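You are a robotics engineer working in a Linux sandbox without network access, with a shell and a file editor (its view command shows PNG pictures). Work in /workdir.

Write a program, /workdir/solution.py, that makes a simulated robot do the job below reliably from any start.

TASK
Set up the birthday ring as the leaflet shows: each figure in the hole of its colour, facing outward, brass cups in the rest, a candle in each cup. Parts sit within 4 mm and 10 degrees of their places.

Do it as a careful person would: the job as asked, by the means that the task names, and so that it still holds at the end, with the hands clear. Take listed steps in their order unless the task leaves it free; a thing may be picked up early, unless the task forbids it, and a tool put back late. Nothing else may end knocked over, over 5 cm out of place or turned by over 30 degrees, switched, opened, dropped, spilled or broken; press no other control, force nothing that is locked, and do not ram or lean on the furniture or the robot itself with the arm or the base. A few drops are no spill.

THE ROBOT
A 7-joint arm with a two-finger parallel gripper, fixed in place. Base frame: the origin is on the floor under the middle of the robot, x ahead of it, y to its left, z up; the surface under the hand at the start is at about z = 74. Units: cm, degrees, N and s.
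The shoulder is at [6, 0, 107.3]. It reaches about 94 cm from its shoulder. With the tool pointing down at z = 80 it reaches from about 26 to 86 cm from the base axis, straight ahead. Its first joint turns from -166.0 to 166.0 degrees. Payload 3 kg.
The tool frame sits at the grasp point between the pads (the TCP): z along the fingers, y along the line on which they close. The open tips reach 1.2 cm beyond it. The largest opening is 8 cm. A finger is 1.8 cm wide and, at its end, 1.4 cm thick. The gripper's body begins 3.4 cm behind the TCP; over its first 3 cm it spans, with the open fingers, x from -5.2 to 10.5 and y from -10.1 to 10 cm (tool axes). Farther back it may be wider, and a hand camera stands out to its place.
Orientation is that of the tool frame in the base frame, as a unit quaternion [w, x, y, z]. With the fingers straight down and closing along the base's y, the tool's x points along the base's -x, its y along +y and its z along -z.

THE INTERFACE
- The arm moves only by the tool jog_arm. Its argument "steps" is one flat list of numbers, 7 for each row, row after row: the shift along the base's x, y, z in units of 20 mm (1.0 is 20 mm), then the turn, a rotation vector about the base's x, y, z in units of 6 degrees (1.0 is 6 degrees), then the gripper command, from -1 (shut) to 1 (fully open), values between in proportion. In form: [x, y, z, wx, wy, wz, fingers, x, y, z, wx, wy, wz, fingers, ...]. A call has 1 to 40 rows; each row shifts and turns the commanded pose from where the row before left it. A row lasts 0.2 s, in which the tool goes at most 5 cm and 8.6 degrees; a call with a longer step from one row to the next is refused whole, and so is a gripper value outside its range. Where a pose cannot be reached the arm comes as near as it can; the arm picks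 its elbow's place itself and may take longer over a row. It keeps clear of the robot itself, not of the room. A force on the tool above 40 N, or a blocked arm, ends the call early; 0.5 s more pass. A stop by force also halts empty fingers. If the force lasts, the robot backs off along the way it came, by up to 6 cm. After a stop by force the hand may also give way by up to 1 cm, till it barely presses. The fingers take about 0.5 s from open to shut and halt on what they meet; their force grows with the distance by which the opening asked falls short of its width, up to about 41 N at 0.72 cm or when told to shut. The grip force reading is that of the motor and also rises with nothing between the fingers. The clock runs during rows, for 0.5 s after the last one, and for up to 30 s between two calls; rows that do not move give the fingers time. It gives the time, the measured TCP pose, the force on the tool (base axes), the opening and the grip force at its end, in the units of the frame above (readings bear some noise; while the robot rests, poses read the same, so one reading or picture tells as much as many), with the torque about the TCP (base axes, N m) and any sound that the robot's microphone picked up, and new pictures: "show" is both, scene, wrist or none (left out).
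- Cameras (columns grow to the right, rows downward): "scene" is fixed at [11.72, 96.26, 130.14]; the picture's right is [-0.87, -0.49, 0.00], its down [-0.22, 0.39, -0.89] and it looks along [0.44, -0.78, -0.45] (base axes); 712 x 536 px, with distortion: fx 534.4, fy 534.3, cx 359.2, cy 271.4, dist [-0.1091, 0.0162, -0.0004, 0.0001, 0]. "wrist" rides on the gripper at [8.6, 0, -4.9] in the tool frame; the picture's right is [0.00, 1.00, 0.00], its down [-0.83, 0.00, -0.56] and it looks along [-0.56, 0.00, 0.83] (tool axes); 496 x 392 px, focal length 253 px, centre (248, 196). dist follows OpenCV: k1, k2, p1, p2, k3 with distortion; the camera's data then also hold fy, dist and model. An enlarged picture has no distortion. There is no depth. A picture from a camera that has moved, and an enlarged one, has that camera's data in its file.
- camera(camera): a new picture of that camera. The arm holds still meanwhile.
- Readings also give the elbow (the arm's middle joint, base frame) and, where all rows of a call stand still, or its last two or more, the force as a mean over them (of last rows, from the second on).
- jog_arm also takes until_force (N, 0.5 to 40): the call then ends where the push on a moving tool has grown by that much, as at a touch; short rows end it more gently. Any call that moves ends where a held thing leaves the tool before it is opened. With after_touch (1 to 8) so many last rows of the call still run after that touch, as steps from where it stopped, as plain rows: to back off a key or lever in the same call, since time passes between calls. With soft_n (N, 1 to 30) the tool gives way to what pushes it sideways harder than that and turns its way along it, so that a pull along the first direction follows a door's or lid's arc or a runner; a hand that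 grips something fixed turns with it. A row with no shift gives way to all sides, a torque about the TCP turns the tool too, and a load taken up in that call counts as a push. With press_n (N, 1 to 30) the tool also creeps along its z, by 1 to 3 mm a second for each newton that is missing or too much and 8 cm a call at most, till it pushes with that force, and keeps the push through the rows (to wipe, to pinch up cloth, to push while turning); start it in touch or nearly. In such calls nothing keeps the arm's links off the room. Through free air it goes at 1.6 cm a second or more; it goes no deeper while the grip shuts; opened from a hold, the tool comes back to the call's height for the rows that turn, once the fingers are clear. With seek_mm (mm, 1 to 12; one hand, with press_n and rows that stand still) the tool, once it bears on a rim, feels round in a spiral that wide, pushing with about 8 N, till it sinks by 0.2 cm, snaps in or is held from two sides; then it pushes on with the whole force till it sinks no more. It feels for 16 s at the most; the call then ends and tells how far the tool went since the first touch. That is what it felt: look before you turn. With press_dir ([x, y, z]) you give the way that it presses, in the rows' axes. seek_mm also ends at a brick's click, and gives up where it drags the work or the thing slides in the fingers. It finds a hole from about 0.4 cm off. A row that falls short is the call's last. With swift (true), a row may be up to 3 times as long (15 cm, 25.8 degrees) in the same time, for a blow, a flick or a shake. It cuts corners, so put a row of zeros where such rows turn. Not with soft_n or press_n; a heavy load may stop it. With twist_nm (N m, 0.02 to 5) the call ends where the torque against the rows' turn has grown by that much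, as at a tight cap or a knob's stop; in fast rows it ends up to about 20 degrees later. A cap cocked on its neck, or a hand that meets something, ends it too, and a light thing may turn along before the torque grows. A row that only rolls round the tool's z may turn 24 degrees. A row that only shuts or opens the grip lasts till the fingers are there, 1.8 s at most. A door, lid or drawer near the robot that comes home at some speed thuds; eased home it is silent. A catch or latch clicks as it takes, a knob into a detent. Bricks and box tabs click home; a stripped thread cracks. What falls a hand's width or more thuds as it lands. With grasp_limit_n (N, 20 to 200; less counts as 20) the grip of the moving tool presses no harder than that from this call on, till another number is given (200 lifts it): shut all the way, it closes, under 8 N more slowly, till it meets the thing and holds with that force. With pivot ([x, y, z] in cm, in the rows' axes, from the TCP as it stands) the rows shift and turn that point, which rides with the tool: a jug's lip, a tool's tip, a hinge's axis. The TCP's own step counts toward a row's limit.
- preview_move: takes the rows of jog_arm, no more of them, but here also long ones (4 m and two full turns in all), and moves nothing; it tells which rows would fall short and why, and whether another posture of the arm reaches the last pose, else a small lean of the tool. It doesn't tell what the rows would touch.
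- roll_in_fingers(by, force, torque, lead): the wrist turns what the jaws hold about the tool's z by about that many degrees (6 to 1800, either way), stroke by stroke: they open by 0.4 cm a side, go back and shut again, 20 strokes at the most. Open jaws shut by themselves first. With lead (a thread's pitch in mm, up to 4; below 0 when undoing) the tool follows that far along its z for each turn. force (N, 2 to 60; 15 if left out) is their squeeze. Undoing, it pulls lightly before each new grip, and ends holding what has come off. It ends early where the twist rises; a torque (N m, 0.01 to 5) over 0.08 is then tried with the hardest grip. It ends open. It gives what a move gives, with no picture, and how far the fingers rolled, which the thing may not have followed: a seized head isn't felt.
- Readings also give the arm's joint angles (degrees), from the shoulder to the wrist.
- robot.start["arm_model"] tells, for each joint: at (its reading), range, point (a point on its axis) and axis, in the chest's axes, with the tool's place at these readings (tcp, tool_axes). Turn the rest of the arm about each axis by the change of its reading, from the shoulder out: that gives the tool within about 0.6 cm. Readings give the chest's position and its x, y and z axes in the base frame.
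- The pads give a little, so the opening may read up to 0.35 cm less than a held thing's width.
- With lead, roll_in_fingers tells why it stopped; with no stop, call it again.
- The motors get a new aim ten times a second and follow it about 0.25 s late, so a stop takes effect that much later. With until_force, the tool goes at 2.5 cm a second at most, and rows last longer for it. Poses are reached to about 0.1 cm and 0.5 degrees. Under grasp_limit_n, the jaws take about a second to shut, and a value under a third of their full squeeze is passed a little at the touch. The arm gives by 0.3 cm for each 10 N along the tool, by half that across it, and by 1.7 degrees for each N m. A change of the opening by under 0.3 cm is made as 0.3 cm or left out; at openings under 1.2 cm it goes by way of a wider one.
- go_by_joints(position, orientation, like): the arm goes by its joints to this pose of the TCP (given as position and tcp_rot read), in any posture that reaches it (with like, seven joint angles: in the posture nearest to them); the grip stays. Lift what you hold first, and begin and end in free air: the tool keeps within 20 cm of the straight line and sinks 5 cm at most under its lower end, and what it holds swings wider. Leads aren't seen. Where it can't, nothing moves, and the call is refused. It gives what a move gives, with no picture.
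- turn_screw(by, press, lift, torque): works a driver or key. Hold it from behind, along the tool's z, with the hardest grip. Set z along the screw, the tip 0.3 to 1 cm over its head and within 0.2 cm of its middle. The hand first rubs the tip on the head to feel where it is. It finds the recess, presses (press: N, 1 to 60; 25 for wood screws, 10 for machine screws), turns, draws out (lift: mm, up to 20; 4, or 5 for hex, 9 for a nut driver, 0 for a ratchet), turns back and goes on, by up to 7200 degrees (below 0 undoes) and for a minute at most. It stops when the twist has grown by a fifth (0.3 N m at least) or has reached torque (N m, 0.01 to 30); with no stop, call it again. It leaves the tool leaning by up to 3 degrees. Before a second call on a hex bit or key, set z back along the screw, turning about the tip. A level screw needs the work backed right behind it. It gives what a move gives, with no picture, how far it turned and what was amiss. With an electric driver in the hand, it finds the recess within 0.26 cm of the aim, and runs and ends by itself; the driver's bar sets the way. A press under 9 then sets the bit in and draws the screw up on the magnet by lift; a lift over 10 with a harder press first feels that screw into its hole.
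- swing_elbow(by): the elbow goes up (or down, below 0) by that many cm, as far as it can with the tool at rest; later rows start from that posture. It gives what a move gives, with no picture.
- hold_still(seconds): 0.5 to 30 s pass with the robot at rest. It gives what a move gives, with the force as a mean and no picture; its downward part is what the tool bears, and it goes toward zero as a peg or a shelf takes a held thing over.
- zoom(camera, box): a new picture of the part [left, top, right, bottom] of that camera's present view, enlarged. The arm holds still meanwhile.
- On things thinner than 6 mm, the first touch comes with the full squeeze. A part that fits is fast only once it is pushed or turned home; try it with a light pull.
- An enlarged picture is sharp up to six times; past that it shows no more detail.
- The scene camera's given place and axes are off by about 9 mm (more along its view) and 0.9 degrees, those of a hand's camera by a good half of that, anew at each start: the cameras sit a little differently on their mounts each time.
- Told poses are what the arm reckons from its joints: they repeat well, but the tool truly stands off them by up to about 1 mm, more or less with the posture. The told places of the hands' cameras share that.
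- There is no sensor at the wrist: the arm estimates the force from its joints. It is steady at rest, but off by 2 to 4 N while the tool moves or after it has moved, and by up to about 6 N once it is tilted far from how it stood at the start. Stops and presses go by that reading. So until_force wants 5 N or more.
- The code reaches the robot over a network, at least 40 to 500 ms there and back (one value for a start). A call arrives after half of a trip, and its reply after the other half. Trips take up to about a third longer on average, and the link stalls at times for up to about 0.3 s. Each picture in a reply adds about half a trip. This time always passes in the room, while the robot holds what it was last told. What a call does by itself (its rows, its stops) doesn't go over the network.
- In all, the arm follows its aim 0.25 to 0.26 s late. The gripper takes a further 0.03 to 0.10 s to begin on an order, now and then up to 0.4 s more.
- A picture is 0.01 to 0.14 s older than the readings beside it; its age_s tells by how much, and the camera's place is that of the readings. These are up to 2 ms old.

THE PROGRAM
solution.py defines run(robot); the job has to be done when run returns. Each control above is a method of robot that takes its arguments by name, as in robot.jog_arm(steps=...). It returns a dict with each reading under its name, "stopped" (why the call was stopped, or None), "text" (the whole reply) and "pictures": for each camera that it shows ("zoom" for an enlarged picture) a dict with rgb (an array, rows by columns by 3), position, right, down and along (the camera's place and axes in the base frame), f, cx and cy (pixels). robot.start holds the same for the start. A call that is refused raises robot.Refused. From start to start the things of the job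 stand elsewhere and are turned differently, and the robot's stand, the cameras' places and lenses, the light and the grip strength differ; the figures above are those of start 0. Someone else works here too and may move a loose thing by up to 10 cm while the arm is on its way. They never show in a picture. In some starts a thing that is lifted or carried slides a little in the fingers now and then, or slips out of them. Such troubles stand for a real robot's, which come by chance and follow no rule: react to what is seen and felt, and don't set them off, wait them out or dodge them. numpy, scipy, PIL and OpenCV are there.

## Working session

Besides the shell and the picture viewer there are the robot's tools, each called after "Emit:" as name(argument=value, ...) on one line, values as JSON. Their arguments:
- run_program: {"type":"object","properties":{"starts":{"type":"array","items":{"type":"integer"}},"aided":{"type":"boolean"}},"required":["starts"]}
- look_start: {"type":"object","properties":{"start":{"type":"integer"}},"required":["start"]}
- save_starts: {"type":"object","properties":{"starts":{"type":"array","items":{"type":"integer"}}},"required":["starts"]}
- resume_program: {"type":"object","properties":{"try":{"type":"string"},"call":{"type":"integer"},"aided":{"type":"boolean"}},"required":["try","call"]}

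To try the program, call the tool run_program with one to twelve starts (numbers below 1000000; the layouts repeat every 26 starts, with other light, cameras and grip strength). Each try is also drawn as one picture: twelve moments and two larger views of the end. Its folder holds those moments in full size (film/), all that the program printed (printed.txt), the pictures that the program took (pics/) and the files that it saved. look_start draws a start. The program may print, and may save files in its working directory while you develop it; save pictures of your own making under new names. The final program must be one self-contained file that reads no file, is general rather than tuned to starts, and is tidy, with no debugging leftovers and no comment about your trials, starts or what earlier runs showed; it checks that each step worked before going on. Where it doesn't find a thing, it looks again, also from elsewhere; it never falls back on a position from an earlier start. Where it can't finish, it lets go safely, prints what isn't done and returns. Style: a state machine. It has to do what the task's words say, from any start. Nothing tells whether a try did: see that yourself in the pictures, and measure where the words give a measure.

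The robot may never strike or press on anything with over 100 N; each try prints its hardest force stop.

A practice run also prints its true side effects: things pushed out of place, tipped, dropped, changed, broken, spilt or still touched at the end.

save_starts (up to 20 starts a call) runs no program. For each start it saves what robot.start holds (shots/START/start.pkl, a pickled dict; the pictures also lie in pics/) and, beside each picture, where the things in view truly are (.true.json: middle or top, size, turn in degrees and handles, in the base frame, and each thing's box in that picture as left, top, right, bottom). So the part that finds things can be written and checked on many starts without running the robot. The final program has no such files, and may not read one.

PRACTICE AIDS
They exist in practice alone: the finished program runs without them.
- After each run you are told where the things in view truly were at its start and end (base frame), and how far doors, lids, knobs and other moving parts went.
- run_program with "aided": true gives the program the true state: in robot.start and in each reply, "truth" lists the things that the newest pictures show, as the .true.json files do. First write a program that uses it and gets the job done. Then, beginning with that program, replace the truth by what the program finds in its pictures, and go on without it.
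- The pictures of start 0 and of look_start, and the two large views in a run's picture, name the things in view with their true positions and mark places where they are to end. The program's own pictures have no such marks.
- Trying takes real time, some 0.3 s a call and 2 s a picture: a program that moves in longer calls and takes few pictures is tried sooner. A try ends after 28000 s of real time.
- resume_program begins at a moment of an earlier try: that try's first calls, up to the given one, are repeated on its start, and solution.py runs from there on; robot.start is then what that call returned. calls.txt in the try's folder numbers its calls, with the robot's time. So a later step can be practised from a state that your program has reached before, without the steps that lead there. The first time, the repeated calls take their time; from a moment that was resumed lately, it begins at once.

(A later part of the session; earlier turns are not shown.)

```bash
cd /workdir && cat src/30_fit.py
```

```text
# ---------------------------------------------------------------------------------- fitting

RESTING = np.array([3, 3, 0.04, 0.4, 0.4, 40])  # how far a pose may give: shifts, then turns
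LEVEL = np.array([3, 3, 0.08, 0.01, 0.01, 5])
SEATED = np.array([0.1, 0.1, 0.06, 1, 1, 15])
FREE = np.array([3, 3, 2, 30, 30, 40])
HELD = np.array([0.15, 0.1, 0.1, 2, 2, 2])
SCATTER = np.array([0.03, 0.03, 0.03, 0.06, 0.06, 0.04])  # of the ring's pose, from view to view


def robust_step(slopes, offsets, scales, weights, pull, stiffness):
    """The change that explains most offsets, against a spring that draws it towards pull."""
    change = np.zeros(slopes.shape[1])
    for widening in (3, 2, 1.4, 1, 1):
        weighted = slopes.T * weights / (1 + ((offsets - slopes @ change) / (widening * scales)) ** 2) ** 2
        change = np.linalg.solve(weighted @ slopes + stiffness, weighted @ offsets + stiffness @ pull)
    return change


def edge_terms(view, shape, pose, things, reach, colour=None):
    """Contour points with an edge near them: points, gradients, offsets, tolerances and weights."""
    points, outward = view.outline(shape, pose, things, marks=not colour)
    if len(points) < 8:
        return None
    offsets, gradients = view.edges(points, outward, reach, colour)
    found = np.isfinite(offsets)
    if colour and shape in FIGURES:
        found &= apply(inv(pose), points)[:, 2] > PEG - 0.05
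    pixels_per_cm = norm(gradients, axis=1)
    weights = 25 / max(len(points), 50) / (0.3 + 0.008 * pixels_per_cm) ** 2
    return [values[found] for values in (points, gradients, offsets, 0.6 + 0.35 * reach * pixels_per_cm, weights)]


def fit(shape, guess, views, things, slack=RESTING, reach=0.8, pivot=None):
    """Moves a shape onto its contours in the views. Slack counts in the axes of pivot."""
    pivot = shift(apply(guess, shape.middle)) if pivot is None else pivot
    axes = np.kron(np.eye(2), pivot[:3, :3])
    stiffness = axes @ np.diag(1 / np.square(slack)) @ axes.T
    stages = [(r, shape.colour if r > 0.2 else None) for r in (1.4, 1.0, 0.8, 0.6, 0.4, 0.3, 0.2, 0.12, 0.06) if r <= reach]
    moved, relative = pivot, inv(pivot) @ guess
    for stage in stages:
        terms = list(filter(None, (edge_terms(view, shape, moved @ relative, things, *stage) for view in views)))
        if not terms:
            break
        points, gradients, *rest = map(np.concatenate, zip(*terms))
        slopes = np.hstack([gradients, np.radians(np.cross(points - moved[:3, 3], gradients))])
        moved = nudged(moved, robust_step(slopes, *rest, difference(pivot, moved), stiffness))
    pose = moved @ relative
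    if shape in (CUP, CANDLE):  # keeps its roll, which no picture shows
        pose = pose @ turn(Z, -difference(pose, guess)[3:] @ pose[:3, 2])
    return pose


def support(shape, pose, views, things, least=30, coloured=True):
    """The share of a shape's visible contour that the views bear out; nan if too little is in view."""
    votes = []
    for view in views:
        points, outward = view.outline(shape, pose, things)
        if len(points) < 8:
            continue
        offsets, gradients = view.edges(points, outward, 0.11 if shape is CUP else 0.25)
        good = abs(offsets) < 0.7 + 0.045 * norm(gradients, axis=1)
        if shape.colour and coloured:
            inside = view.project(points[:, None] - outward[:, None] * np.array([[0.12], [0.25], [0.4]]))
            bare = (apply(inv(pose), points)[:, 2] < PEG) & (shape in FIGURES)
            good &= bare | (sample(view.tint(shape.colour, 1), inside).max(1) > 0.5)
        votes.extend(good)
    return np.mean(votes) if len(votes) >= least else np.nan


def rating(shape, pose, views, things):
    return np.nan_to_num(support(shape, pose, views, things)), pose


def best_first(scored):
    return sorted(scored, key=lambda entry: -entry[0])


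def in_fingers(shape, guess, view):
    """The pose of a held part, which may have slid down or swung round, and its support."""
    pivot = view.tool @ PAD_MIDDLE

    def rated(start, reach, slack=HELD):
        pose = fit(shape, start, [view], (), slack, reach, pivot)
        change = difference(pose, guess)
        score = np.nan_to_num(support(shape, pose, [view], (), coloured=False))
        return score - min(0.08, norm(change[:3]) / 4) - norm(change[3:]) / 150, pose

    best = best_first(rated(guess, reach) for reach in (0.06, 0.12, 0.2))[0]
    if best[0] < 0.8:
        best = best_first([best] + [rated(raised(guess, -slide), 0.12) for slide in span(0.1, 2.7, 0.1)])[0]
    if best[0] < 0.65:
        starts = [raised(pivot @ turn(Y, angle) @ inv(pivot) @ guess, -slide)
                  for angle, slide in grid(span(-24, 24, 4), span(-0.3, 2.1, 0.3))]
        best = best_first([best] + [rated(start, 0.2, 2 * HELD) for start in starts])[0]
    return best


def right_way_round(pose, views, things):
    """A cup's ends look alike in outline; its upper end is the socket if it shows a dark mouth."""
    other = pose @ shift(CUP.height * Z) @ turn(X, 180)
    socket_up, peg_up = sorted([pose, other], key=lean)
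    rim, mouth = (apply(socket_up, radius * circle(24) + CUP.height * Z) for radius in (0.77, 0.52))
    contrasts = []
    for view in views:
        if unit(view.eye - rim[0]) @ socket_up[:3, 2] > 0.45 and view.shows(rim, things).all():
            bright, dark = np.log(10.0 + sample(view.rgb, view.project(np.array([rim, mouth])))[..., 1])
            contrasts.append(np.mean(abs(bright - dark)))
    note('mouth', np.array(contrasts))
    if not contrasts:
        return pose
    return fit(CUP, socket_up if np.median(contrasts) > 0.24 else peg_up, views, things, RESTING, 0.3)


def resting_turns(shape):
    """The ways in which a part rests on a level surface, from the best (upright) to the worst."""
    if shape is CUP:
        tilts = (0, 64.4, 117.6)
    elif shape is CANDLE:
        tilts = (0, 90)
    else:
        flat = 90 + np.degrees(np.arctan2(0.65, shape.height - FOOT[-1][1]))
        tilts = (0, flat, -flat) if shape is NUMBER else (0, flat)
    return [turn(X, tilt) for tilt in tilts]


def odd_turns(shape):
    """Ways in which a part may lean on something or lie on its edge."""
    if shape.round:
        return [turn(X, tilt) for tilt in (20, 45, 70, 90, 110, 145)]
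    return [turn(X, tilt) for tilt in (-115, -70, 70, 115)] + [turn(Y, tilt) for tilt in (-120, -70, 70, 120, 180)]


def settled(shape, orientation, level):
    """The pose in which a shape, so turned, touches the level with its middle over the origin."""
    middle = apply(orientation, shape.middle)
    return shift([-middle[0], -middle[1], level - apply(orientation, shape.cloud)[:, 2].min()]) @ orientation


def guesses(shape, view, world, families):
    """For each unexplained patch of a shape's colour, the stances that cover it best, with scores."""
    unexplained = ~cv2.dilate(view.silhouette(world.parts), disc(2))
    mask = cv2.morphologyEx(np.uint8(view.tint(shape.colour) > 0.5) & unexplained, cv2.MORPH_OPEN, np.ones((3, 3)))
    _, labels, boxes, centres = cv2.connectedComponentsWithStats(cv2.morphologyEx(mask, cv2.MORPH_CLOSE, np.ones((3, 3))))
    for label in range(1, len(boxes)):
        place = view.on_level(centres[label], families[0][0][2, 3] + 1.5)
        scale = view.depth(place) / view.focal
        if not (2 < boxes[label, 4] * scale ** 2 < 70 and world.on_table(place, 6)):
            continue
        zoom = 6 * scale
        pad = int(9 * shape.radius)
        corner = boxes[label, :2] - pad / zoom
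        patch = cv2.warpAffine(np.float32(labels == label), np.c_[np.eye(2), -corner] * zoom,
                               tuple(int(side * zoom) + 2 * pad + 1 for side in boxes[label, 2:4]))

        def match(stance):
            height = apply(stance, shape.middle)[2]
            pose = shift(view.on_level(centres[label], height) * [1, 1, 0]) @ stance
            stencil = shape.draw(np.zeros((2 * pad + 1,) * 2, np.uint8),
                                 lambda points: (view.project(apply(pose, points)) - centres[label]) * zoom + pad)
            halo = cv2.dilate(stencil, np.ones((7, 7)))
            _, score, _, spot = cv2.minMaxLoc(cv2.matchTemplate(patch, np.float32(2 * stencil) - halo, cv2.TM_CCORR))
            pixel = corner + (np.array(spot) + pad) / zoom
            return score / stencil.sum(), shift(view.on_level(pixel, height) * [1, 1, 0]) @ stance

        ranked = [best_first(map(match, stances))[:1 if shape.round else 2] for stances in families]
        yield from ranked[0] + best_first(itertools.chain(*ranked[1:]))[:4]


def polished(shape, rated, views, things):
    """A rated pose, improved by fitting from places scattered round it."""
    for change in np.random.default_rng(0).normal(size=(40, 6)) * [0.2, 0.2, 0.2, 6, 6, 6]:
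        pose = fit(shape, nudged(rated[1] @ shift(shape.middle), change) @ shift(-shape.middle), views, things, FREE / 4, 0.2)
        rated = best_first([rated, rating(shape, pose, views, things)])[0]
    return rated


def search(shape, views, world, odd):
    """Looks for the missing parts of a shape. Adds the sure ones to the world and returns doubtful poses."""
    things, families = world.things, []
    for orientation in resting_turns(shape) + odd_turns(shape) * odd:
        upright = abs(orientation[2, 2]) > 0.999
        level = world.table + (1 if odd else BLOCK_FLOOR * (shape is CANDLE and upright))
        full = 360 if not upright or shape is NUMBER else 1 if shape.round else 180
        families.append([settled(shape, turn(Z, yaw) @ orientation, level) for yaw in range(0, full, 18)])
    tried, results = [], []
    for hole in (hole for kind, hole in world.open_steps() if kind is shape):
        seats = [world.seat(shape, hole) @ turn(Z, yaw) for yaw in range(0, 1 if shape.round else 360, 12)]
        _, pose = best_first(rating(shape, seat, views, things) for seat in seats)[0]
        score, pose = rating(shape, fit(shape, pose, views, things, SEATED, 0.2), views, things)
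        results.append((score + 0.05, pose))
    starts = best_first(guess for view in views for guess in guesses(shape, view, world, families))
    for score, pose in [(1, pose) for pose in world.leads[shape]] + starts:
        middle = apply(pose, shape.middle)
        alike = sum(norm(apply(other, shape.middle) - middle) < 2.5 and other[:3, 2] @ pose[:3, 2] > 0.9 for other in tried)
        if score > 0.3 and alike < (3 if shape.round else 6) and len(tried) < 70 and world.has_room(shape, pose):
            tried.append(pose)
            for _ in range(1 + odd):
                pose = fit(shape, pose, views, things, FREE if odd else RESTING, 1.4 if odd else 0.8)
            results.append(rating(shape, pose, views, things))
    doubtful = []
    for score, pose in best_first(results):
        if world.missing(shape) and score > 0.35 and world.has_room(shape, pose) and not world.in_wood(shape, pose):
            if odd and score < 0.85 and len(doubtful) < 3:
                score, pose = polished(shape, (score, pose), views, things)
            if score > 0.72:
                note('found', shape.name, score, apply(pose, shape.middle), lean(pose), heading(pose[:3, 0]), odd)
                world.parts.append(Thing(shape, right_way_round(pose, views, things) if shape is CUP else pose))
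            else:
                if len(doubtful) < 3: note('  passed', shape.name, score, apply(pose, shape.middle), lean(pose))
                doubtful.append(pose)
    return doubtful


def cells_around(point):
    """A level grid of points, half a cm apart."""
    side = span(-70, 70, 0.5)
    return grid(side, side, [0]).reshape(len(side), -1, 3) + point * [1, 1, 0]


def mosaic(views, colour, cells, height):
    """Which cells of a level grid have the colour in most views that frame them."""
    votes = 0
    for view in views:
        pixels = view.project(cells + height * Z)
        votes += view.frames(pixels) * (sample(view.tint(colour), pixels) - 0.45)
    return np.uint8(votes > 0)


def spot_ring(views, height):
    """The ring's rough pose from its wood and the pattern of its coloured holes, or None."""
    cells = cells_around(np.mean([view.on_level(view.size / 2, height) for view in views], axis=0))

    def coverage(colour, inner, outer):
        side = span(-outer, outer, 0.5)
        band = np.float32(abs(np.hypot(*np.meshgrid(side, side)) - (inner + outer) / 2) < (outer - inner) / 2)
        return cv2.filter2D(np.float32(mosaic(views, colour, cells, height)), -1, band / band.sum())

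    wood = coverage("wood", RING.INNER, RING.OUTER) - coverage("wood", 0, RING.INNER - 1)
    marks = [(hole, coverage(colour, 1, 2)) for hole, colour in zip(RING.HOLES, RING.COLOURS) if colour]
    best, most = None, 3.2
    for yaw in range(0, 360, 2):
        total = 2 * wood + sum(np.roll(mark, np.round(apply(turn(Z, yaw), -2 * hole)[:2]).astype(int), (0, 1))
                               for hole, mark in marks)
        if total.max() > most:
            best, most = shift(cells.reshape(-1, 3)[total.argmax()] + height * Z) @ turn(Z, yaw), total.max()
    note('spot', most)
    return best


def calibrate(views, height):
    """The camera's mount and the ring's pose that agree with views of the ring from several sides."""
    sightings = []
    for view in views:
        ring = spot_ring([view], height)
        if ring is not None:
            ring = fit(RING, ring, [view], (), [3, 3, 3, 3, 3, 9], 0.8)
            if support(RING, ring, [view], ()) > 0.6:
                sightings.append((view.told, ring))
    if len(sightings) < 4:
        raise Trouble("the ring was seen from too few sides")
    first = sightings[0][1]

    def poses(values):
        return nudged(np.eye(4), values[:6]), shift(values[6:9]) @ turn(Z, values[9])

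    def misses(values):
        mount, ring = poses(values)
        return np.ravel([difference(told @ mount @ inv(told) @ seen, ring) / SCATTER for told, seen in sightings])

    best = least_squares(misses, np.r_[np.zeros(6), first[:3, 3], heading(first[:3, 0])], loss="soft_l1")
    note('calibration', len(sightings), best.x, np.mean(abs(best.fun)), abs(best.fun).max())
    if np.sum(abs(best.fun).reshape(-1, 6).max(1) < 5) < 4:
        raise Trouble("the views of the ring do not agree")
    mount, ring = poses(best.x)
    for view in views:
        view.pose = view.told @ mount
    return mount, ring


def colour_gains(views, ring):
    """Gains for red, green and blue that give the ring's bare wood its usual colour."""
    bare = apply(ring @ turn(Z, 20), RING.HOLES)
    wood = np.median(np.vstack([sample(view.rgb, view.project(bare)[None])[0] for view in views]), axis=0)
    gains = np.array([1, 0.84, 0.625]) / wood
    return gains / gains[1]


def find_leaflet(views, ring, table):
    """The pose at which the leaning sheet stands out best from its surroundings, or None."""
    up = unit(np.array([18.6, 0, 26.5]))
    border = np.array([y * Y for y in span(-19, 19, 3.5)] + [s * 21 * Y + h * up for s in (-1, 1) for h in (3, 7, 11, 15)])
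    inward = np.where(border[:, 2:] > 0, -np.sign(border[:, 1:2]) * Y, up)
    whiteness = [np.log(20 + np.float32(cv2.morphologyEx(view.rgb.min(2), cv2.MORPH_CLOSE, np.ones((21, 21)))))
                 for view in views]

    def scores(places, width):
        along, across = direction(places[:, 2])[:, None], direction(places[:, 2] + 90)[:, None]
        sides = [places[:, None] * [1, 1, 0] + p[:, :1] * along + p[:, 1:2] * across + (p[:, 2:] + table) * Z
                 for p in (border + width * inward, border - width * inward)]
        total, count = 0, 0
        for view, white in zip(views, whiteness):
            inner, outer = (view.project(side) for side in sides)
            seen = view.frames(inner) & view.frames(outer)
            total += seen * np.clip(sample(white, inner) - sample(white, outer), -0.3, 0.3)
            count += seen
        return (total / np.maximum(count, 1)).mean(1)

    places = grid(span(-40, 40, 2.5), span(-40, 40, 2.5), span(-56, 56, 7)) + [*ring[:2, 3], heading(ring[:3, 3])]
    for width in (2.0, 1.0, 0.5, 0.25):
        rated = scores(places, width)
        best = places[rated > rated.max() - 0.003]
        best = best[norm(best - np.median(best, axis=0), axis=1).argmin()]
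        places = best + grid(*[span(-1, 1, 0.25)] * 3) * [width, width, 3 * width]
    note('leaflet', best, rated.max())
    return shift([*best[:2], table]) @ turn(Z, best[2]) if rated.max() > 0.08 else None


def find_slabs(views, name, colour, height, cells, table):
    """Box-like things of a colour and a height that lie on the table."""
    top, foot = (cv2.morphologyEx(mosaic(views, colour, cells, table + level), cv2.MORPH_CLOSE, disc(3))
                 for level in (height, 0))
    solid = cv2.morphologyEx(top & foot, cv2.MORPH_OPEN, disc(3), iterations=2)
    for outline in cv2.findContours(solid, cv2.RETR_LIST, cv2.CHAIN_APPROX_NONE)[0]:
        flat = np.float32(cells[outline[:, 0, 1], outline[:, 0, 0], :2])
        centre, sides, angle = cv2.minAreaRect(flat)
        if max(sides) < 27 and min(sides) < 18 and cv2.contourArea(flat) > 60:
            note(name, np.array(centre), np.array(sides), angle)
            yield Thing(slab(name, sides[0] + 0.3, sides[1] + 0.3, height), shift([*centre, table]) @ turn(Z, angle))


def misfit(shape, pose, seat):
    """How far a part is from a seat: as a distance, and as an angle that ignores its symmetries."""
    relative = inv(seat) @ pose
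    twist = 0 if shape.round else wrapped(heading(relative[:3, 0]), 360 if shape is NUMBER else 180)
    return norm(apply(relative, shape.middle[2] * Z) - shape.middle[2] * Z), np.hypot(lean(relative), twist)


class World:
    """What is known to be on the table."""

    def __init__(self, ring):
        self.ring = Thing(RING, ring)
        self.table = ring[2, 3] - RING.THICKNESS
        self.parts, self.fixtures = [], []
        self.border = np.float32((self.ring.middle + 70 * circle(12))[:, :2])
        self.spots = np.empty((0, 3))
        self.leads = {shape: [] for shape in PARTS}  # poses that call for a closer look

    @property
    def things(self):
        return [self.ring] + self.fixtures + self.parts

    def besides(self, *left_out):
        return [thing for thing in self.things if thing not in left_out]

    def missing(self, shape):
        return PARTS[shape] - sum(part.shape is shape for part in self.parts)

    def loose(self, *shapes):
        return [part for part in self.parts if part.shape in shapes and part.hole is None]

    def filled(self, shape, hole):
        return any(part.shape is shape and part.hole == hole for part in self.parts)

    def open_steps(self):
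        return [step for step in STEPS if not self.filled(*step)]

    def take_stock(self):
        """Notes which parts sit well at which holes."""
        for part in self.parts:
            holes = [hole for shape, hole in STEPS if shape is part.shape
                     and np.less(misfit(shape, part.pose, self.seat(shape, hole)), TOLERANCE).all()]
            part.hole = holes[0] if holes else None

    def seat(self, shape, hole):
        """The pose of a part that sits at a hole and faces outward."""
        bottom = RING.HOLES[hole] + (CUP_FLOOR * (shape is CANDLE) - PEG) * Z
        return self.ring.pose @ shift(bottom) @ turn(Z, heading(bottom) + 90)

    def move_ring(self, pose):
        change = pose @ inv(self.ring.pose)
        for thing in [self.ring] + [part for part in self.parts if part.hole is not None]:
            thing.pose = change @ thing.pose

    def on_table(self, point, margin):
        return cv2.pointPolygonTest(self.border, point[:2].tolist(), True) > -margin

    def has_room(self, shape, pose):
        """Whether a part could be there: on the table, apart from the others, not behind the leaflet."""
        middle, cloud = apply(pose, shape.middle), apply(pose, shape.cloud)
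        if not (self.on_table(middle, 2) and -0.5 < cloud[:, 2].min() - self.table < 4):
            return False
        if any(thing.shape is LEAFLET and (abs(apply(inv(thing.pose), middle)[:2] - [30, 0]) < [29, 21]).all()
               for thing in self.fixtures):
            return False
        return all(norm(part.middle - middle) > 2 for part in self.parts)

    def in_wood(self, shape, pose):
        return RING.holds(apply(inv(self.ring.pose) @ pose, shape.cloud)).mean() > 0.1

    def chart(self, views):
        """Finds the table's border and spots well inside it, the leaflet, the blocks and the present."""
        cells = cells_around(self.ring.middle)
        _, labels, boxes, _ = cv2.connectedComponentsWithStats(cv2.erode(mosaic(views, "grey", cells, self.table), disc(1)))
        if len(boxes) > 1:
            bare = labels == 1 + boxes[1:, 4].argmax()
            self.border = cv2.convexHull(np.float32(cells[bare][:, :2]))
            room = cv2.distanceTransform(np.uint8(bare), cv2.DIST_L2, 3) / 2
            self.spots = cells[::10, ::10][room[::10, ::10] > 7]
        leaflet = find_leaflet(views, self.ring.pose, self.table)
        slabs = [*find_slabs(views, "block", "brown", 2.05, cells, self.table),
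                 *find_slabs(views, "present", "teal", 7.1, cells, self.table)]
        self.fixtures = [thing for thing in slabs if self.on_table(thing.middle, 0)]
        if leaflet is not None:
            self.fixtures.append(Thing(LEAFLET, leaflet))

    def track_ring(self, views):
        """Follows the ring in the views, unless one of them shows that it is not there."""
        things = self.besides(self.ring)
        pose = fit(RING, self.ring.pose, views, things, LEVEL, 0.4)
        there = not any(support(RING, pose, [view], things) < 0.5 for view in views)
        note('ring', np.array([support(RING, pose, [view], things) for view in views]), difference(pose, self.ring.pose))
        if there:
            self.move_ring(pose)
        return there

    def update(self, views):
        """Finds the ring anew, forgets the parts that are gone, and searches for all that are missing."""
        if support(RING, self.ring.pose, views, self.besides(self.ring), 100) < 0.65:
            pose = spot_ring(views, self.ring.pose[2, 3])
            pose = fit(RING, self.ring.pose if pose is None else pose, views, (), LEVEL)
            note('ring anew', support(RING, pose, views, ()), difference(pose, self.ring.pose))
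            if support(RING, pose, views, ()) > 0.5:
                self.move_ring(pose)
        for part in list(self.parts):
            others = self.besides(part)
            pose = fit(part.shape, part.pose, views, others, RESTING if part.hole is None else SEATED, 0.2)
            score = support(part.shape, pose, views, others, 60)
            if score < (0.62 if part.hole is None else 0.45):
                note('gone', part.shape.name, part.middle, score)
                self.parts.remove(part)
            elif score > 0.72:
                part.pose = pose
                if part.hole is not None: note('seated', part.shape.name, score, np.array(misfit(part.shape, pose, self.seat(part.shape, part.hole))))
        for shape in filter(self.missing, PARTS):
            search(shape, views, self, odd=False)
        self.leads = {shape: search(shape, views, self, odd=True)[:12] if self.missing(shape) else [] for shape in PARTS}
        self.take_stock()
```

```bash
cd /workdir && cat src/40_kin.py src/50_plan.py src/60_arm.py
```

```text
# ---------------------------------------------------------------------------------- kinematics

class Kinematics:
    """The arm with its elbow up and its wrist bent one way, for many poses at once."""

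    MOVING = [0, 1, 3, 4, 5, 6]

    def __init__(self, start):
        model = start["arm_model"]
        chest = frame(start["chest axes"], start["chest position"])
        self.rest = np.array(model["at"])
        self.points = apply(chest, model["point"])
        self.axes = unit(np.array(model["axis"]) @ chest[:3, :3].T)
        self.tool = chest @ frame(model["tool_axes"], model["tcp"])
        self.shoulder = self.points[0]
        self.low, self.high = (np.array(model["range"]) + [4, -4]).T
        self.low[3], self.low[5] = 31, 8  # short of a straight elbow and a straight wrist

    def forward(self, joints):
        """Tool poses, and each joint's point and axis, for rows of joint angles."""
        angles = np.radians(joints - self.rest)[..., None, None]
        pose = np.tile(np.eye(4), (len(joints), 1, 1))
        step = pose.copy()
        points, axes = np.empty((2, len(joints), 7, 3))
        for i, (point, axis) in enumerate(zip(self.points, self.axes)):
            points[:, i] = pose[:, :3, :3] @ point + pose[:, :3, 3]
            axes[:, i] = pose[:, :3, :3] @ axis
            cross = np.cross(np.eye(3), axis)
            step[:, :3, :3] = (np.eye(3) + np.sin(angles[:, i]) * cross
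                               + (1 - np.cos(angles[:, i])) * (cross @ cross))
            step[:, :3, 3] = point - step[:, :3, :3] @ point
            pose = pose @ step
        return pose @ self.tool, points, axes

    def solve(self, targets, near=None):
        """Joint angles for tool poses and which of them are reached; near continues a posture."""
        targets = np.asarray(targets)
        low, high = self.low.copy(), self.high.copy()
        low[6], high[6] = -np.inf, np.inf
        if near is None:
            joints = np.tile([0.0, 30, 0, 100, 0, 60, 0], (len(targets), 1))
            joints[:, 0] = heading(targets[:, :3, 3] - 20 * targets[:, :3, 2] - self.shoulder)
            spin = np.arctan2(-targets[:, 1, 0] - targets[:, 0, 1], targets[:, 1, 1] - targets[:, 0, 0])
            joints[:, 6] = joints[:, 0] - np.degrees(spin)
        else:
            joints = np.array(np.broadcast_to(near, (len(targets), 7)))
        busy = np.arange(len(targets))
        for _ in range(25):
            poses, points, axes = self.forward(joints[busy])
            spin = Rotation.from_matrix(targets[busy, :3, :3] @ poses[:, :3, :3].swapaxes(1, 2))
            error = np.hstack([targets[busy, :3, 3] - poses[:, :3, 3], 20 * spin.as_rotvec()])
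            slopes = np.dstack([np.cross(axes, poses[:, None, :3, 3] - points), 20 * axes])[:, self.MOVING]
            step = np.linalg.solve(slopes @ slopes.swapaxes(1, 2) + 0.3 * np.eye(6), slopes @ error[..., None])
            step = np.degrees(step[..., 0])
            joints[np.ix_(busy, self.MOVING)] += step / np.maximum(1, abs(step).max(1, keepdims=True) / 25)
            joints = np.clip(joints, low, high)
            busy = busy[norm(error, axis=1) > 0.03]
            if not len(busy):
                break
        middle = (self.low[6] + self.high[6]) / 2
        if near is None:
            joints[:, 6] = middle + wrapped(joints[:, 6] - middle)
        reached = abs(joints[:, 6] - middle) < self.high[6] - middle
        reached[busy] = False
        return joints, reached
# ---------------------------------------------------------------------------------- planning

def box_skins(boxes, step):
    """Points on the surfaces of boxes."""
    grids = [grid(*[span(a, b, step) for a, b in zip(*box)]) for box in boxes]
    return np.vstack([points[((points == points[0]) | (points == points[-1])).any(1)] for points in grids])


def placed(poses, points):
    """The points as each of the poses places them."""
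    poses = np.float32(poses)
    return np.float32(points) @ poses[:, :3, :3].swapaxes(1, 2) + poses[:, None, :3, 3]


PALM = [(-2, -10.4, -5), (2, 10.4, -3.4)]
HAND = np.vstack([
    box_skins([PALM, [(-2.6, -10.4, -7), (2.6, 10.4, -5)], [(-5.2, -1.5, -8.6), (-3.2, 1.5, -5)]], 1.2),
    box_skins([[(-3.2, -10.4, -10.3), (3.2, 10.4, -7)], [(-4.4, -4.4, -17), (4.4, 8.8, -10.3)],
               [(3, -1.3, -10.3), (9, 1.3, -6.5)]], 1.8),
    apply(CAMERA_IN_TOOL, box_skins([[(-1.5, -1.3, -2.6), (1.5, 1.3, 0.05)]], 1.0))])
PAD_MIDDLE = shift(0.3 * Z)
FACE_GRIPS = {  # where the pads may lie on a figure's faces, as (x, z)
    STAR: [(0, 4.6), (-1.3, 4.9), (1.3, 4.9)], TREE: [(0, 5.2), (-0.9, 5.4), (0.9, 5.4)],
    HEART: [(0, 4.8), (-1.6, 5.3), (1.6, 5.3)], TOADSTOOL: [(0, 5.0), (-1.5, 4.9), (1.5, 4.9)],
    NUMBER: [(0, 5.6), (-1.6, 4.5), (0.8, 6.5)]}

# Both poses give the tool in the part's frame: entry before the fingers shut, pose after it.
Grasp = collections.namedtuple("Grasp", "entry pose width opening cost firm", defaults=[True])


@functools.lru_cache(None)
def chords(shape):
    """Lines across a figure at whose ends the pads would not slide off: slope, middle, length and cost."""
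    rims = [np.array(points) for points in (shape.outline, mirrored(FOOT))]
    border = np.vstack([along_edges(rim, np.roll(rim, -1, 0), 0.04)[0] for rim in rims]) - [0, 5]
    offsets, found = span(-3.5, 3.5, 0.1), []
    for slope in range(0, 180, 10):
        axes = direction(np.array([slope, slope + 90]))[:, :2]
        along, across = axes @ border.T
        wide, narrow = (np.array([np.where(abs(across - offsets[:, None]) < half, side * along, empty).max(1)
                                  for side in (1, -1)]) for half, empty in ((1.1, -10), (0.15, -20)))
        steepness = (wide - narrow).max(0)
        best = (steepness + 0.01 * abs(offsets - 0.3)).argmin()
        if steepness[best] < 0.4 and 2 < wide[:, best].sum() < 7.1:
            x, z = np.array([(wide[0, best] - wide[1, best]) / 2, offsets[best]]) @ axes + [0, 5]
            cost = 2.5 + 5 * steepness[best] + np.hypot(x, z - 4.8) if slope else 1.5
            found.append((slope, [x, 0, z], wide[:, best].sum(), cost))
    return found


def grip_sites(shape, tilt):
    """Frames on a part with y along the closing line; each with a width, a cost and possible twists."""
    if shape is CUP:
        return [(shift((1.9 + 0.9 * abs(direction(tilt)).sum()) * Z), 1.8, 0, [0]), (shift(1.65 * Z), 3.29, 4, [0])]
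    if shape is CANDLE:
        return [(shift(z * Z), 1.2, abs(z - 6.7) / 2, [0]) for z in (6.7, 8, 4.5, 2.6, 0.9)]
    sites = [(shift([x, 0, z]), 1.19, 2 * abs(x), [0, -15, 15, -30, 30] if 30 <= tilt <= 55 else [0])
             for x, z in FACE_GRIPS[shape]]
    sites += [(shift(z * Z) @ turn(Z, 90), width, 6, [0]) for z, width in ((0.1, 1.67), (1.2, 2.49))]  # peg, collar
    for slope, middle, length, cost in chords(shape):
        if slope == 0 or 35 <= abs(tilt) <= 140:
            levelling = 7 * np.sign(tilt) * direction(slope)[1]  # a lying figure slopes down to its top
            sites.append((shift(middle) @ turn(Y, -slope) @ turn(Z, 90 + levelling), length, cost, [0]))
    return sites + [(site @ turn(Z, 180), *rest) for site, *rest in sites if shape is NUMBER]


@functools.lru_cache(None)
def grasps(shape):
    """The ways to hold a part; the hand tilts about the line on which the fingers close."""
    found = []
    for tilt in (*range(-180, -60, 10), *range(-60, 100, 5), *range(100, 180, 10)):
        asides = (0, 0.3, 0.55, 0.75) if 25 <= abs(tilt) <= 155 else (0,)
        for (site, width, cost, twists), aside in itertools.product(grip_sites(shape, tilt), asides):
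            hand = shift(np.sign(tilt) * aside * X) @ turn(Y, tilt) @ FINGERS_DOWN @ inv(PAD_MIDDLE)
            cloud = apply(inv(site @ hand), shape.cloud)[:, None]
            solid = np.vstack([finger_boxes(width + 0.2), [PALM + 0.5 * Z]])
            if not ((cloud > solid[:, 0]) & (cloud < solid[:, 1])).all(2).any():
                ways = [(twist, 2.6, abs(twist) / 8) for twist in twists[:1 if aside else None]] + [(0, 1.2, 2)]
                found += [Grasp(site @ turn(Z, twist) @ hand, site @ hand, width, min(8, round(2 * (width + play)) / 2),
                                cost + aside + extra) for twist, play, extra in ways]
    return found


def pinches(part):
    """Rough grasps across a part as it lies, which serve only to move it elsewhere."""
    found, cloud = [], part.cloud
    for along, up, yaw, tilt in grid([0, -0.25, 0.25], [0, 0.5, 1, 1.5], range(0, 360, 15), [0, -20, 20, -40, 40]):
        spot = part.middle + along * part.shape.height * part.pose[:3, 2] + up * Z
        tool = shift(spot) @ turn(Z, yaw) @ turn(Y, tilt) @ FINGERS_DOWN @ inv(PAD_MIDDLE)
        x, y, z = apply(inv(tool), cloud).T
        between, pinched = (abs(x) < 1.5) & (z < 1.4), (abs(x) < 0.6) & (z < 0.7)
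        if pinched.any() and np.ptp(y[between]) < 6.8 and z.min() > -2.8:
            width = np.ptp(y[between])
            pose = inv(part.pose) @ tool @ shift((y[between].min() + width / 2) * Y)
            cost = 3 * width - 2.5 * np.ptp(y[pinched]) + 2 * up + 4 * abs(along)
            found.append(Grasp(pose, pose, width, round(2 * (width + 1.2)) / 2, cost, firm=False))
    return found


def symmetries(shape):
    return np.array([turn(Z, yaw) for yaw in range(0, 360, 15 if shape.round else 360 if shape is NUMBER else 180)])


def raised(poses, height):
    return shift(height * Z) @ poses


class Planner:
    """Judges poses and paths of the hand against a height map of the things on the table."""

    CELL, SIDE = 0.25, 640

    def __init__(self, arm, world, *left_out):
        self.arm, self.world = arm, world
        self.corner = np.float32(world.ring.middle[:2] - self.CELL * self.SIDE / 2)
        heights = np.full((self.SIDE, self.SIDE), world.table, np.float32)
        for thing in world.besides(*left_out):
            cloud = thing.cloud
            np.maximum.at(heights, self.cells(cloud), cloud[:, 2] + 0.5 * (thing.shape in (*PARTS, LEAFLET)))
        self.maps = {gap: cv2.dilate(heights, disc(gap / self.CELL)) for gap in (0.25, 0.5, 1, 2, 6)}

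    def cells(self, points):
        index = np.clip((points[..., :2] - self.corner) / self.CELL, 0, self.SIDE - 1).astype(np.int32)
        return index[..., 0], index[..., 1]

    def headroom(self, points, gap):
        """How high each set of points is over all that lies within a gap to its side."""
        return (points[..., 2] - self.maps[gap][self.cells(points)]).min(-1)

    def arm_headroom(self, joints):
        tools, points, axes = self.arm.kinematics.forward(joints)
        wrist, side = points[:, 5], 7 * axes[:, 5]
        balls = [tools[:, :3, 3] - 21 * tools[:, :3, 2], wrist + side, wrist - side, (2 * wrist + points[:, 3]) / 3]
        return self.headroom(np.stack(balls, 1), 6) - 6

    def costs(self, tools, opening):
        """How awkward it is to come straight down to each tool pose; inf where it cannot be done."""
        costs = np.full(len(tools), np.inf)
        tilt, roll = 180 - lean(tools), abs(tools[:, 2, 1])
        index = np.flatnonzero((tilt < 86) & (roll < 0.6))
        fingers = placed(tools[index], box_skins(finger_boxes(opening), 0.6))
        free = self.headroom(fingers, 0.25) > 0.12
        index, fingers = index[free], fingers[free]
        if not len(index):
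            return costs
        hand = placed(tools[index], HAND)
        joints, reached = self.arm.kinematics.solve(tools[index])
        above, reached_above = self.arm.kinematics.solve(raised(tools[index], 12), joints)
        possible = (reached & reached_above & (abs(above - joints).max(1) < 50) & (above[:, 3] < 164)
                    & (self.headroom(hand, 0.5) > 0.5) & (self.arm_headroom(joints) > 0.5))
        cost = tilt[index] / 25 + 6 * roll[index] + abs(joints - self.arm.joints)[:, [4, 6]].sum(1) / 300
        cost += sum(fine * (self.headroom(fingers, gap) < 0.12) for gap, fine in ((0.5, 2), (1, 0.7), (2, 0.2)))
        cost += sum(fine * (self.headroom(hand, gap) < room) for gap, room, fine in ((1, 0.8, 2.5), (2, 1.3, 0.6)))
        eyes, tips = placed(tools[index], [CAMERA_IN_TOOL[:3, 3], 1.5 * Z]).swapaxes(0, 1)
        cost += 2.5 * (self.headroom(np.linspace(eyes + 3 * Z, tips, 16, axis=1)[:, :-2], 0.5) < 0)
        cost += np.maximum(0, 48 - joints[:, 3]) / 6 + np.maximum(0, 22 - np.minimum(joints, above)[:, 5]) / 5
        costs[index] = np.where(possible, cost, np.inf)
        return costs

    def easiest(self, poses, tools, holds):
        """For each grasp, the lowest cost among these poses of the part, and that pose."""
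        costs = np.empty((len(holds), len(poses)))
        openings = np.array([hold.opening for hold in holds])
        for opening in set(openings):
            batch = poses @ np.array(tools)[openings == opening, None]
            costs[openings == opening] = self.costs(batch.reshape(-1, 4, 4), opening).reshape(len(batch), -1)
        return costs.min(1), poses[costs.argmin(1)]

    def rests(self, part, turned):
        """Sets of poses in which a part could be put down on the bare table, the best first."""
        spots = self.world.spots + self.world.table * Z
        spots = spots[self.headroom(spots[:, None] + 2 * circle(6), 6) > -0.1]
        bother = abs(norm((spots - self.arm.kinematics.shoulder)[:, :2], axis=1) - 58) + norm(spots - part.middle, axis=1) / 3
        for thing in self.world.besides(part):
            bother += np.maximum(0, 14 + thing.shape.radius / 2 - norm(spots - thing.middle, axis=1))
        for orientation in resting_turns(part.shape) * turned + [shift(-part.pose[:3, 3]) @ part.pose]:
            stance = settled(part.shape, orientation, 0)
            rolls = [np.eye(4)] if abs(stance[2, 2]) > 0.999 else symmetries(part.shape)[::6 if part.shape.round else 1]
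            for spot in spots[bother.argsort()[:10]]:
                poses = np.array([shift(spot) @ turn(Z, yaw) @ stance for yaw in range(0, 360, 20)])
                if 5 < lean(stance) < 175:  # only so that it can be stood up from there
                    hand = turn(Z, heading(-stance[:3, 2])) @ shift(1.8 * Z) @ turn(Y, -22) @ FINGERS_DOWN
                    poses = poses[self.costs(poses @ inv(stance) @ hand, 7) < 3]
                if len(poses):
                    yield (poses[:, None] @ rolls).reshape(-1, 4, 4)

    def delivery(self, goals, holds, costs=0):
        """The cheapest way to one of a part's goal poses: its whole cost, the grasp's number and the goal."""
        more, poses = self.easiest(goals, [hold.pose for hold in holds], holds)
        best = (costs + more).argmin()
        return (costs + more)[best], best, poses[best]

    def to_seat(self, part, seat, holds, costs=0):
        return self.delivery(seat @ symmetries(part.shape), holds, costs)

    def to_rest(self, part, holds, costs=0):
        options = (self.delivery(goals, holds, costs) for goals in self.rests(part, holds[0].firm))
        options = itertools.islice((option for option in options if np.isfinite(option[0])), 3)
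        return min(options, key=lambda option: option[0] + lean(option[2]), default=(np.inf, 0, None))

    def pick(self, part, seat, tried):
        """How to take a part, avoiding tool poses tried before, or None if there is no way.

        Gives the grasp, the part's pose as the grasp counts it, and whether it leads to the seat.
        """
        return (self.pick_among(grasps(part.shape), part, symmetries(part.shape), seat, tried)
                or self.pick_among(pinches(part), part, np.eye(4)[None], None, tried))

    def pick_among(self, every, part, turns, seat, tried):
        if not every:
            return None
        own = np.array([hold.cost for hold in every])
        costs, poses = self.easiest(part.pose @ turns, [hold.entry for hold in every], every)
        index = np.flatnonzero(np.isfinite(costs))
        if not len(index):
            return None
        holds, poses, costs = [every[i] for i in index], poses[index], (costs + own)[index]
        for tool in tried:
            costs += 2 * (abs(poses @ [hold.entry for hold in holds] - tool) < [0.2, 0.2, 0.2, 0.8]).all((1, 2))
        cost, best, detour = np.inf, 0, 0
        if seat is not None:
            cost, best, _ = self.to_seat(part, seat, holds, costs)
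            if cost > costs.min() + 3:
                detour = 4 + self.to_seat(part, seat, every, own)[0]
        direct = cost <= costs.min() + max(3, detour)
        if not direct:
            rest_cost, rest_best, _ = self.to_rest(part, holds, costs)
            direct = cost <= rest_cost + detour
            cost, best = (cost, best) if direct else (rest_cost, rest_best)
        return (holds[best], poses[best], direct) if np.isfinite(cost) else None

    def route(self, target, load):
        """The lowest clear way to a tool pose: how far to rise first, and the joints to swing to."""
        arm, solve = self.arm, self.arm.kinematics.solve
        joints, reached = solve([target])
        points = np.vstack([HAND, box_skins(finger_boxes(arm.opening), 1), load])
        for level in np.arange(min(arm.pose[2, 3], target[2, 3]), self.world.table + 50, 1.5) if reached[0] else ():
            rise = max(0, level - arm.pose[2, 3])
            first = solve([raised(arm.pose, rise)], arm.joints)[0][0] if rise else arm.joints
            last, reached = solve([raised(target, max(0, level - target[2, 3]))], joints)
            path = np.linspace(first, last[0], int(abs(last - first).max()) + 2)
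            if (reached[0] and self.arm_headroom(path).min() > 2
                    and self.headroom(placed(arm.kinematics.forward(path)[0], points), 2).min() > 2.2):
                return rise, last[0]
        raise NoWay("there is no clear way")
# ---------------------------------------------------------------------------------- the arm

def aimed(target, distance, yaw, pitch):
    """The tool pose from which the camera looks at a target; at a pitch of 35 it looks straight down."""
    camera = turn(Z, yaw) @ turn(Y, pitch) @ FINGERS_DOWN @ CAMERA_IN_TOOL
    camera[:3, 3] = target - distance * camera[:3, 2]
    return camera @ inv(CAMERA_IN_TOOL)


class Arm:
    """The robot's controls, in terms of poses."""

    LEG = np.array([55, 40, 40, 50, 60, 50, 150])  # the most that a joint turns in one call

    def __init__(self, robot):
        self.robot, self.kinematics = robot, Kinematics(robot.start)
        self.mount, self.gains, self.bias = np.eye(4), np.ones(3), np.eye(4)
        self.fingers = 1.0
        self.read(robot.start)
        self.lens = View(robot.start["pictures"]["wrist"], self.mount, self.gains, self.opening)

    def read(self, reply):
        """Takes in the readings; tells whether the call ran to its end."""
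        self.told = shift(reply["position"])
        self.told[:3, :3] = Rotation.from_quat(np.roll(reply["tcp_rot"], -1)).as_matrix()
        self.joints, self.opening = np.array(reply["joint angles"], float), reply["gripper_width"]
        if reply["stopped"]: note('   stopped', reply['stopped'][:110], reply['position'], reply['contact_force'], self.opening)
        return not reply["stopped"]

    @property
    def pose(self):
        return self.told @ self.bias

    @property
    def gripping(self):
        return self.fingers == -1 and self.opening > 0.5

    def jog(self, rows, **options):
        steps = [float(value) for row in rows for value in (*row / [2, 2, 2, 6, 6, 6], self.fingers)]
        return self.read(self.robot.jog_arm(steps=steps, **options))

    def rows(self, target, origin, pace):
        """Equal rows from one pose to another, of at most pace cm."""
        change = difference(target, origin)
        count = int(np.clip(np.ceil(max(norm(change[:3]) / pace, norm(change[3:]) / 5)), 1, 30))
        return [change / count] * count

    def move(self, target, pace=1.5, **options):
        """Goes straight to a pose, through what should be free air."""
        for _ in range(2):
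            if not self.jog(self.rows(target, self.pose, pace) + [np.zeros(6)], **options):
                raise Trouble("a move was stopped")
            if norm(difference(target, self.pose)[:3]) < 0.6:
                return
        raise Trouble("a move fell short")

    def descend(self, target, pace):
        """Gets right over a pose, then sinks to it or till it meets something; returns the height left."""
        over = raised(target, self.pose[2, 3] - target[2, 3] - 0.2)
        self.jog(self.rows(over, self.pose, pace)[:8] + self.rows(target, over, pace), until_force=6)
        return self.pose[2, 3] - target[2, 3]

    def press(self, **options):
        self.jog(np.zeros((5, 6)), press_n=8, press_dir=[0, 0, -1], **options)

    def swing(self, joints, fineness=1):
        """Goes to a posture, with all joints turning evenly; in shorter legs if one is refused."""
        legs = np.linspace(self.joints, joints, int(fineness * (abs(joints - self.joints) / self.LEG).max()) + 2)[1:]
        try:
            for posture, pose in zip(legs, self.kinematics.forward(legs)[0]):
                orientation = np.roll(Rotation.from_matrix(pose[:3, :3]).as_quat(), 1)
                if not self.read(self.robot.go_by_joints(
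                        position=pose[:3, 3].tolist(), orientation=orientation.tolist(), like=posture.tolist())):
                    raise Trouble("a swing was stopped")
        except self.robot.Refused as refusal:
            if fineness > 4:
                raise NoWay("a swing was refused") from refusal
            self.swing(joints, 2.5 * fineness)

    def open(self, width):
        self.fingers = min(width, 8) / 4 - 1
        self.jog(np.zeros((3, 6)))

    def shut(self, force):
        self.fingers = -1
        self.jog(np.zeros((6, 6)), grasp_limit_n=force)

    def look(self, points=None):
        """A view enlarged to these points, or else of all that the fingers leave free."""
        self.read(self.robot.hold_still(seconds=0.5))
        lens = self.lens
        lens.pose = self.pose @ CAMERA_IN_TOOL @ self.mount
        shares = [[0.13, 0], [0.87, 0.74]] if points is None else np.clip(lens.project(points) / lens.size, 0, 1)
        low, high = np.min(shares, 0), np.max(shares, 0)
        half = np.clip(0.5 * (high - low).max(), 0.1, 0.5)
        middle = np.clip((low + high) / 2, half, 1 - half)
        box = np.round([(middle - half) * lens.size, (middle + half) * lens.size]).astype(int)
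        reply = self.robot.zoom(camera="wrist", box=box.ravel().tolist())
        view = View(reply["pictures"]["zoom"], self.mount, self.gains, self.opening)
        self.bias = inv(self.told) @ view.tool
        return view
```

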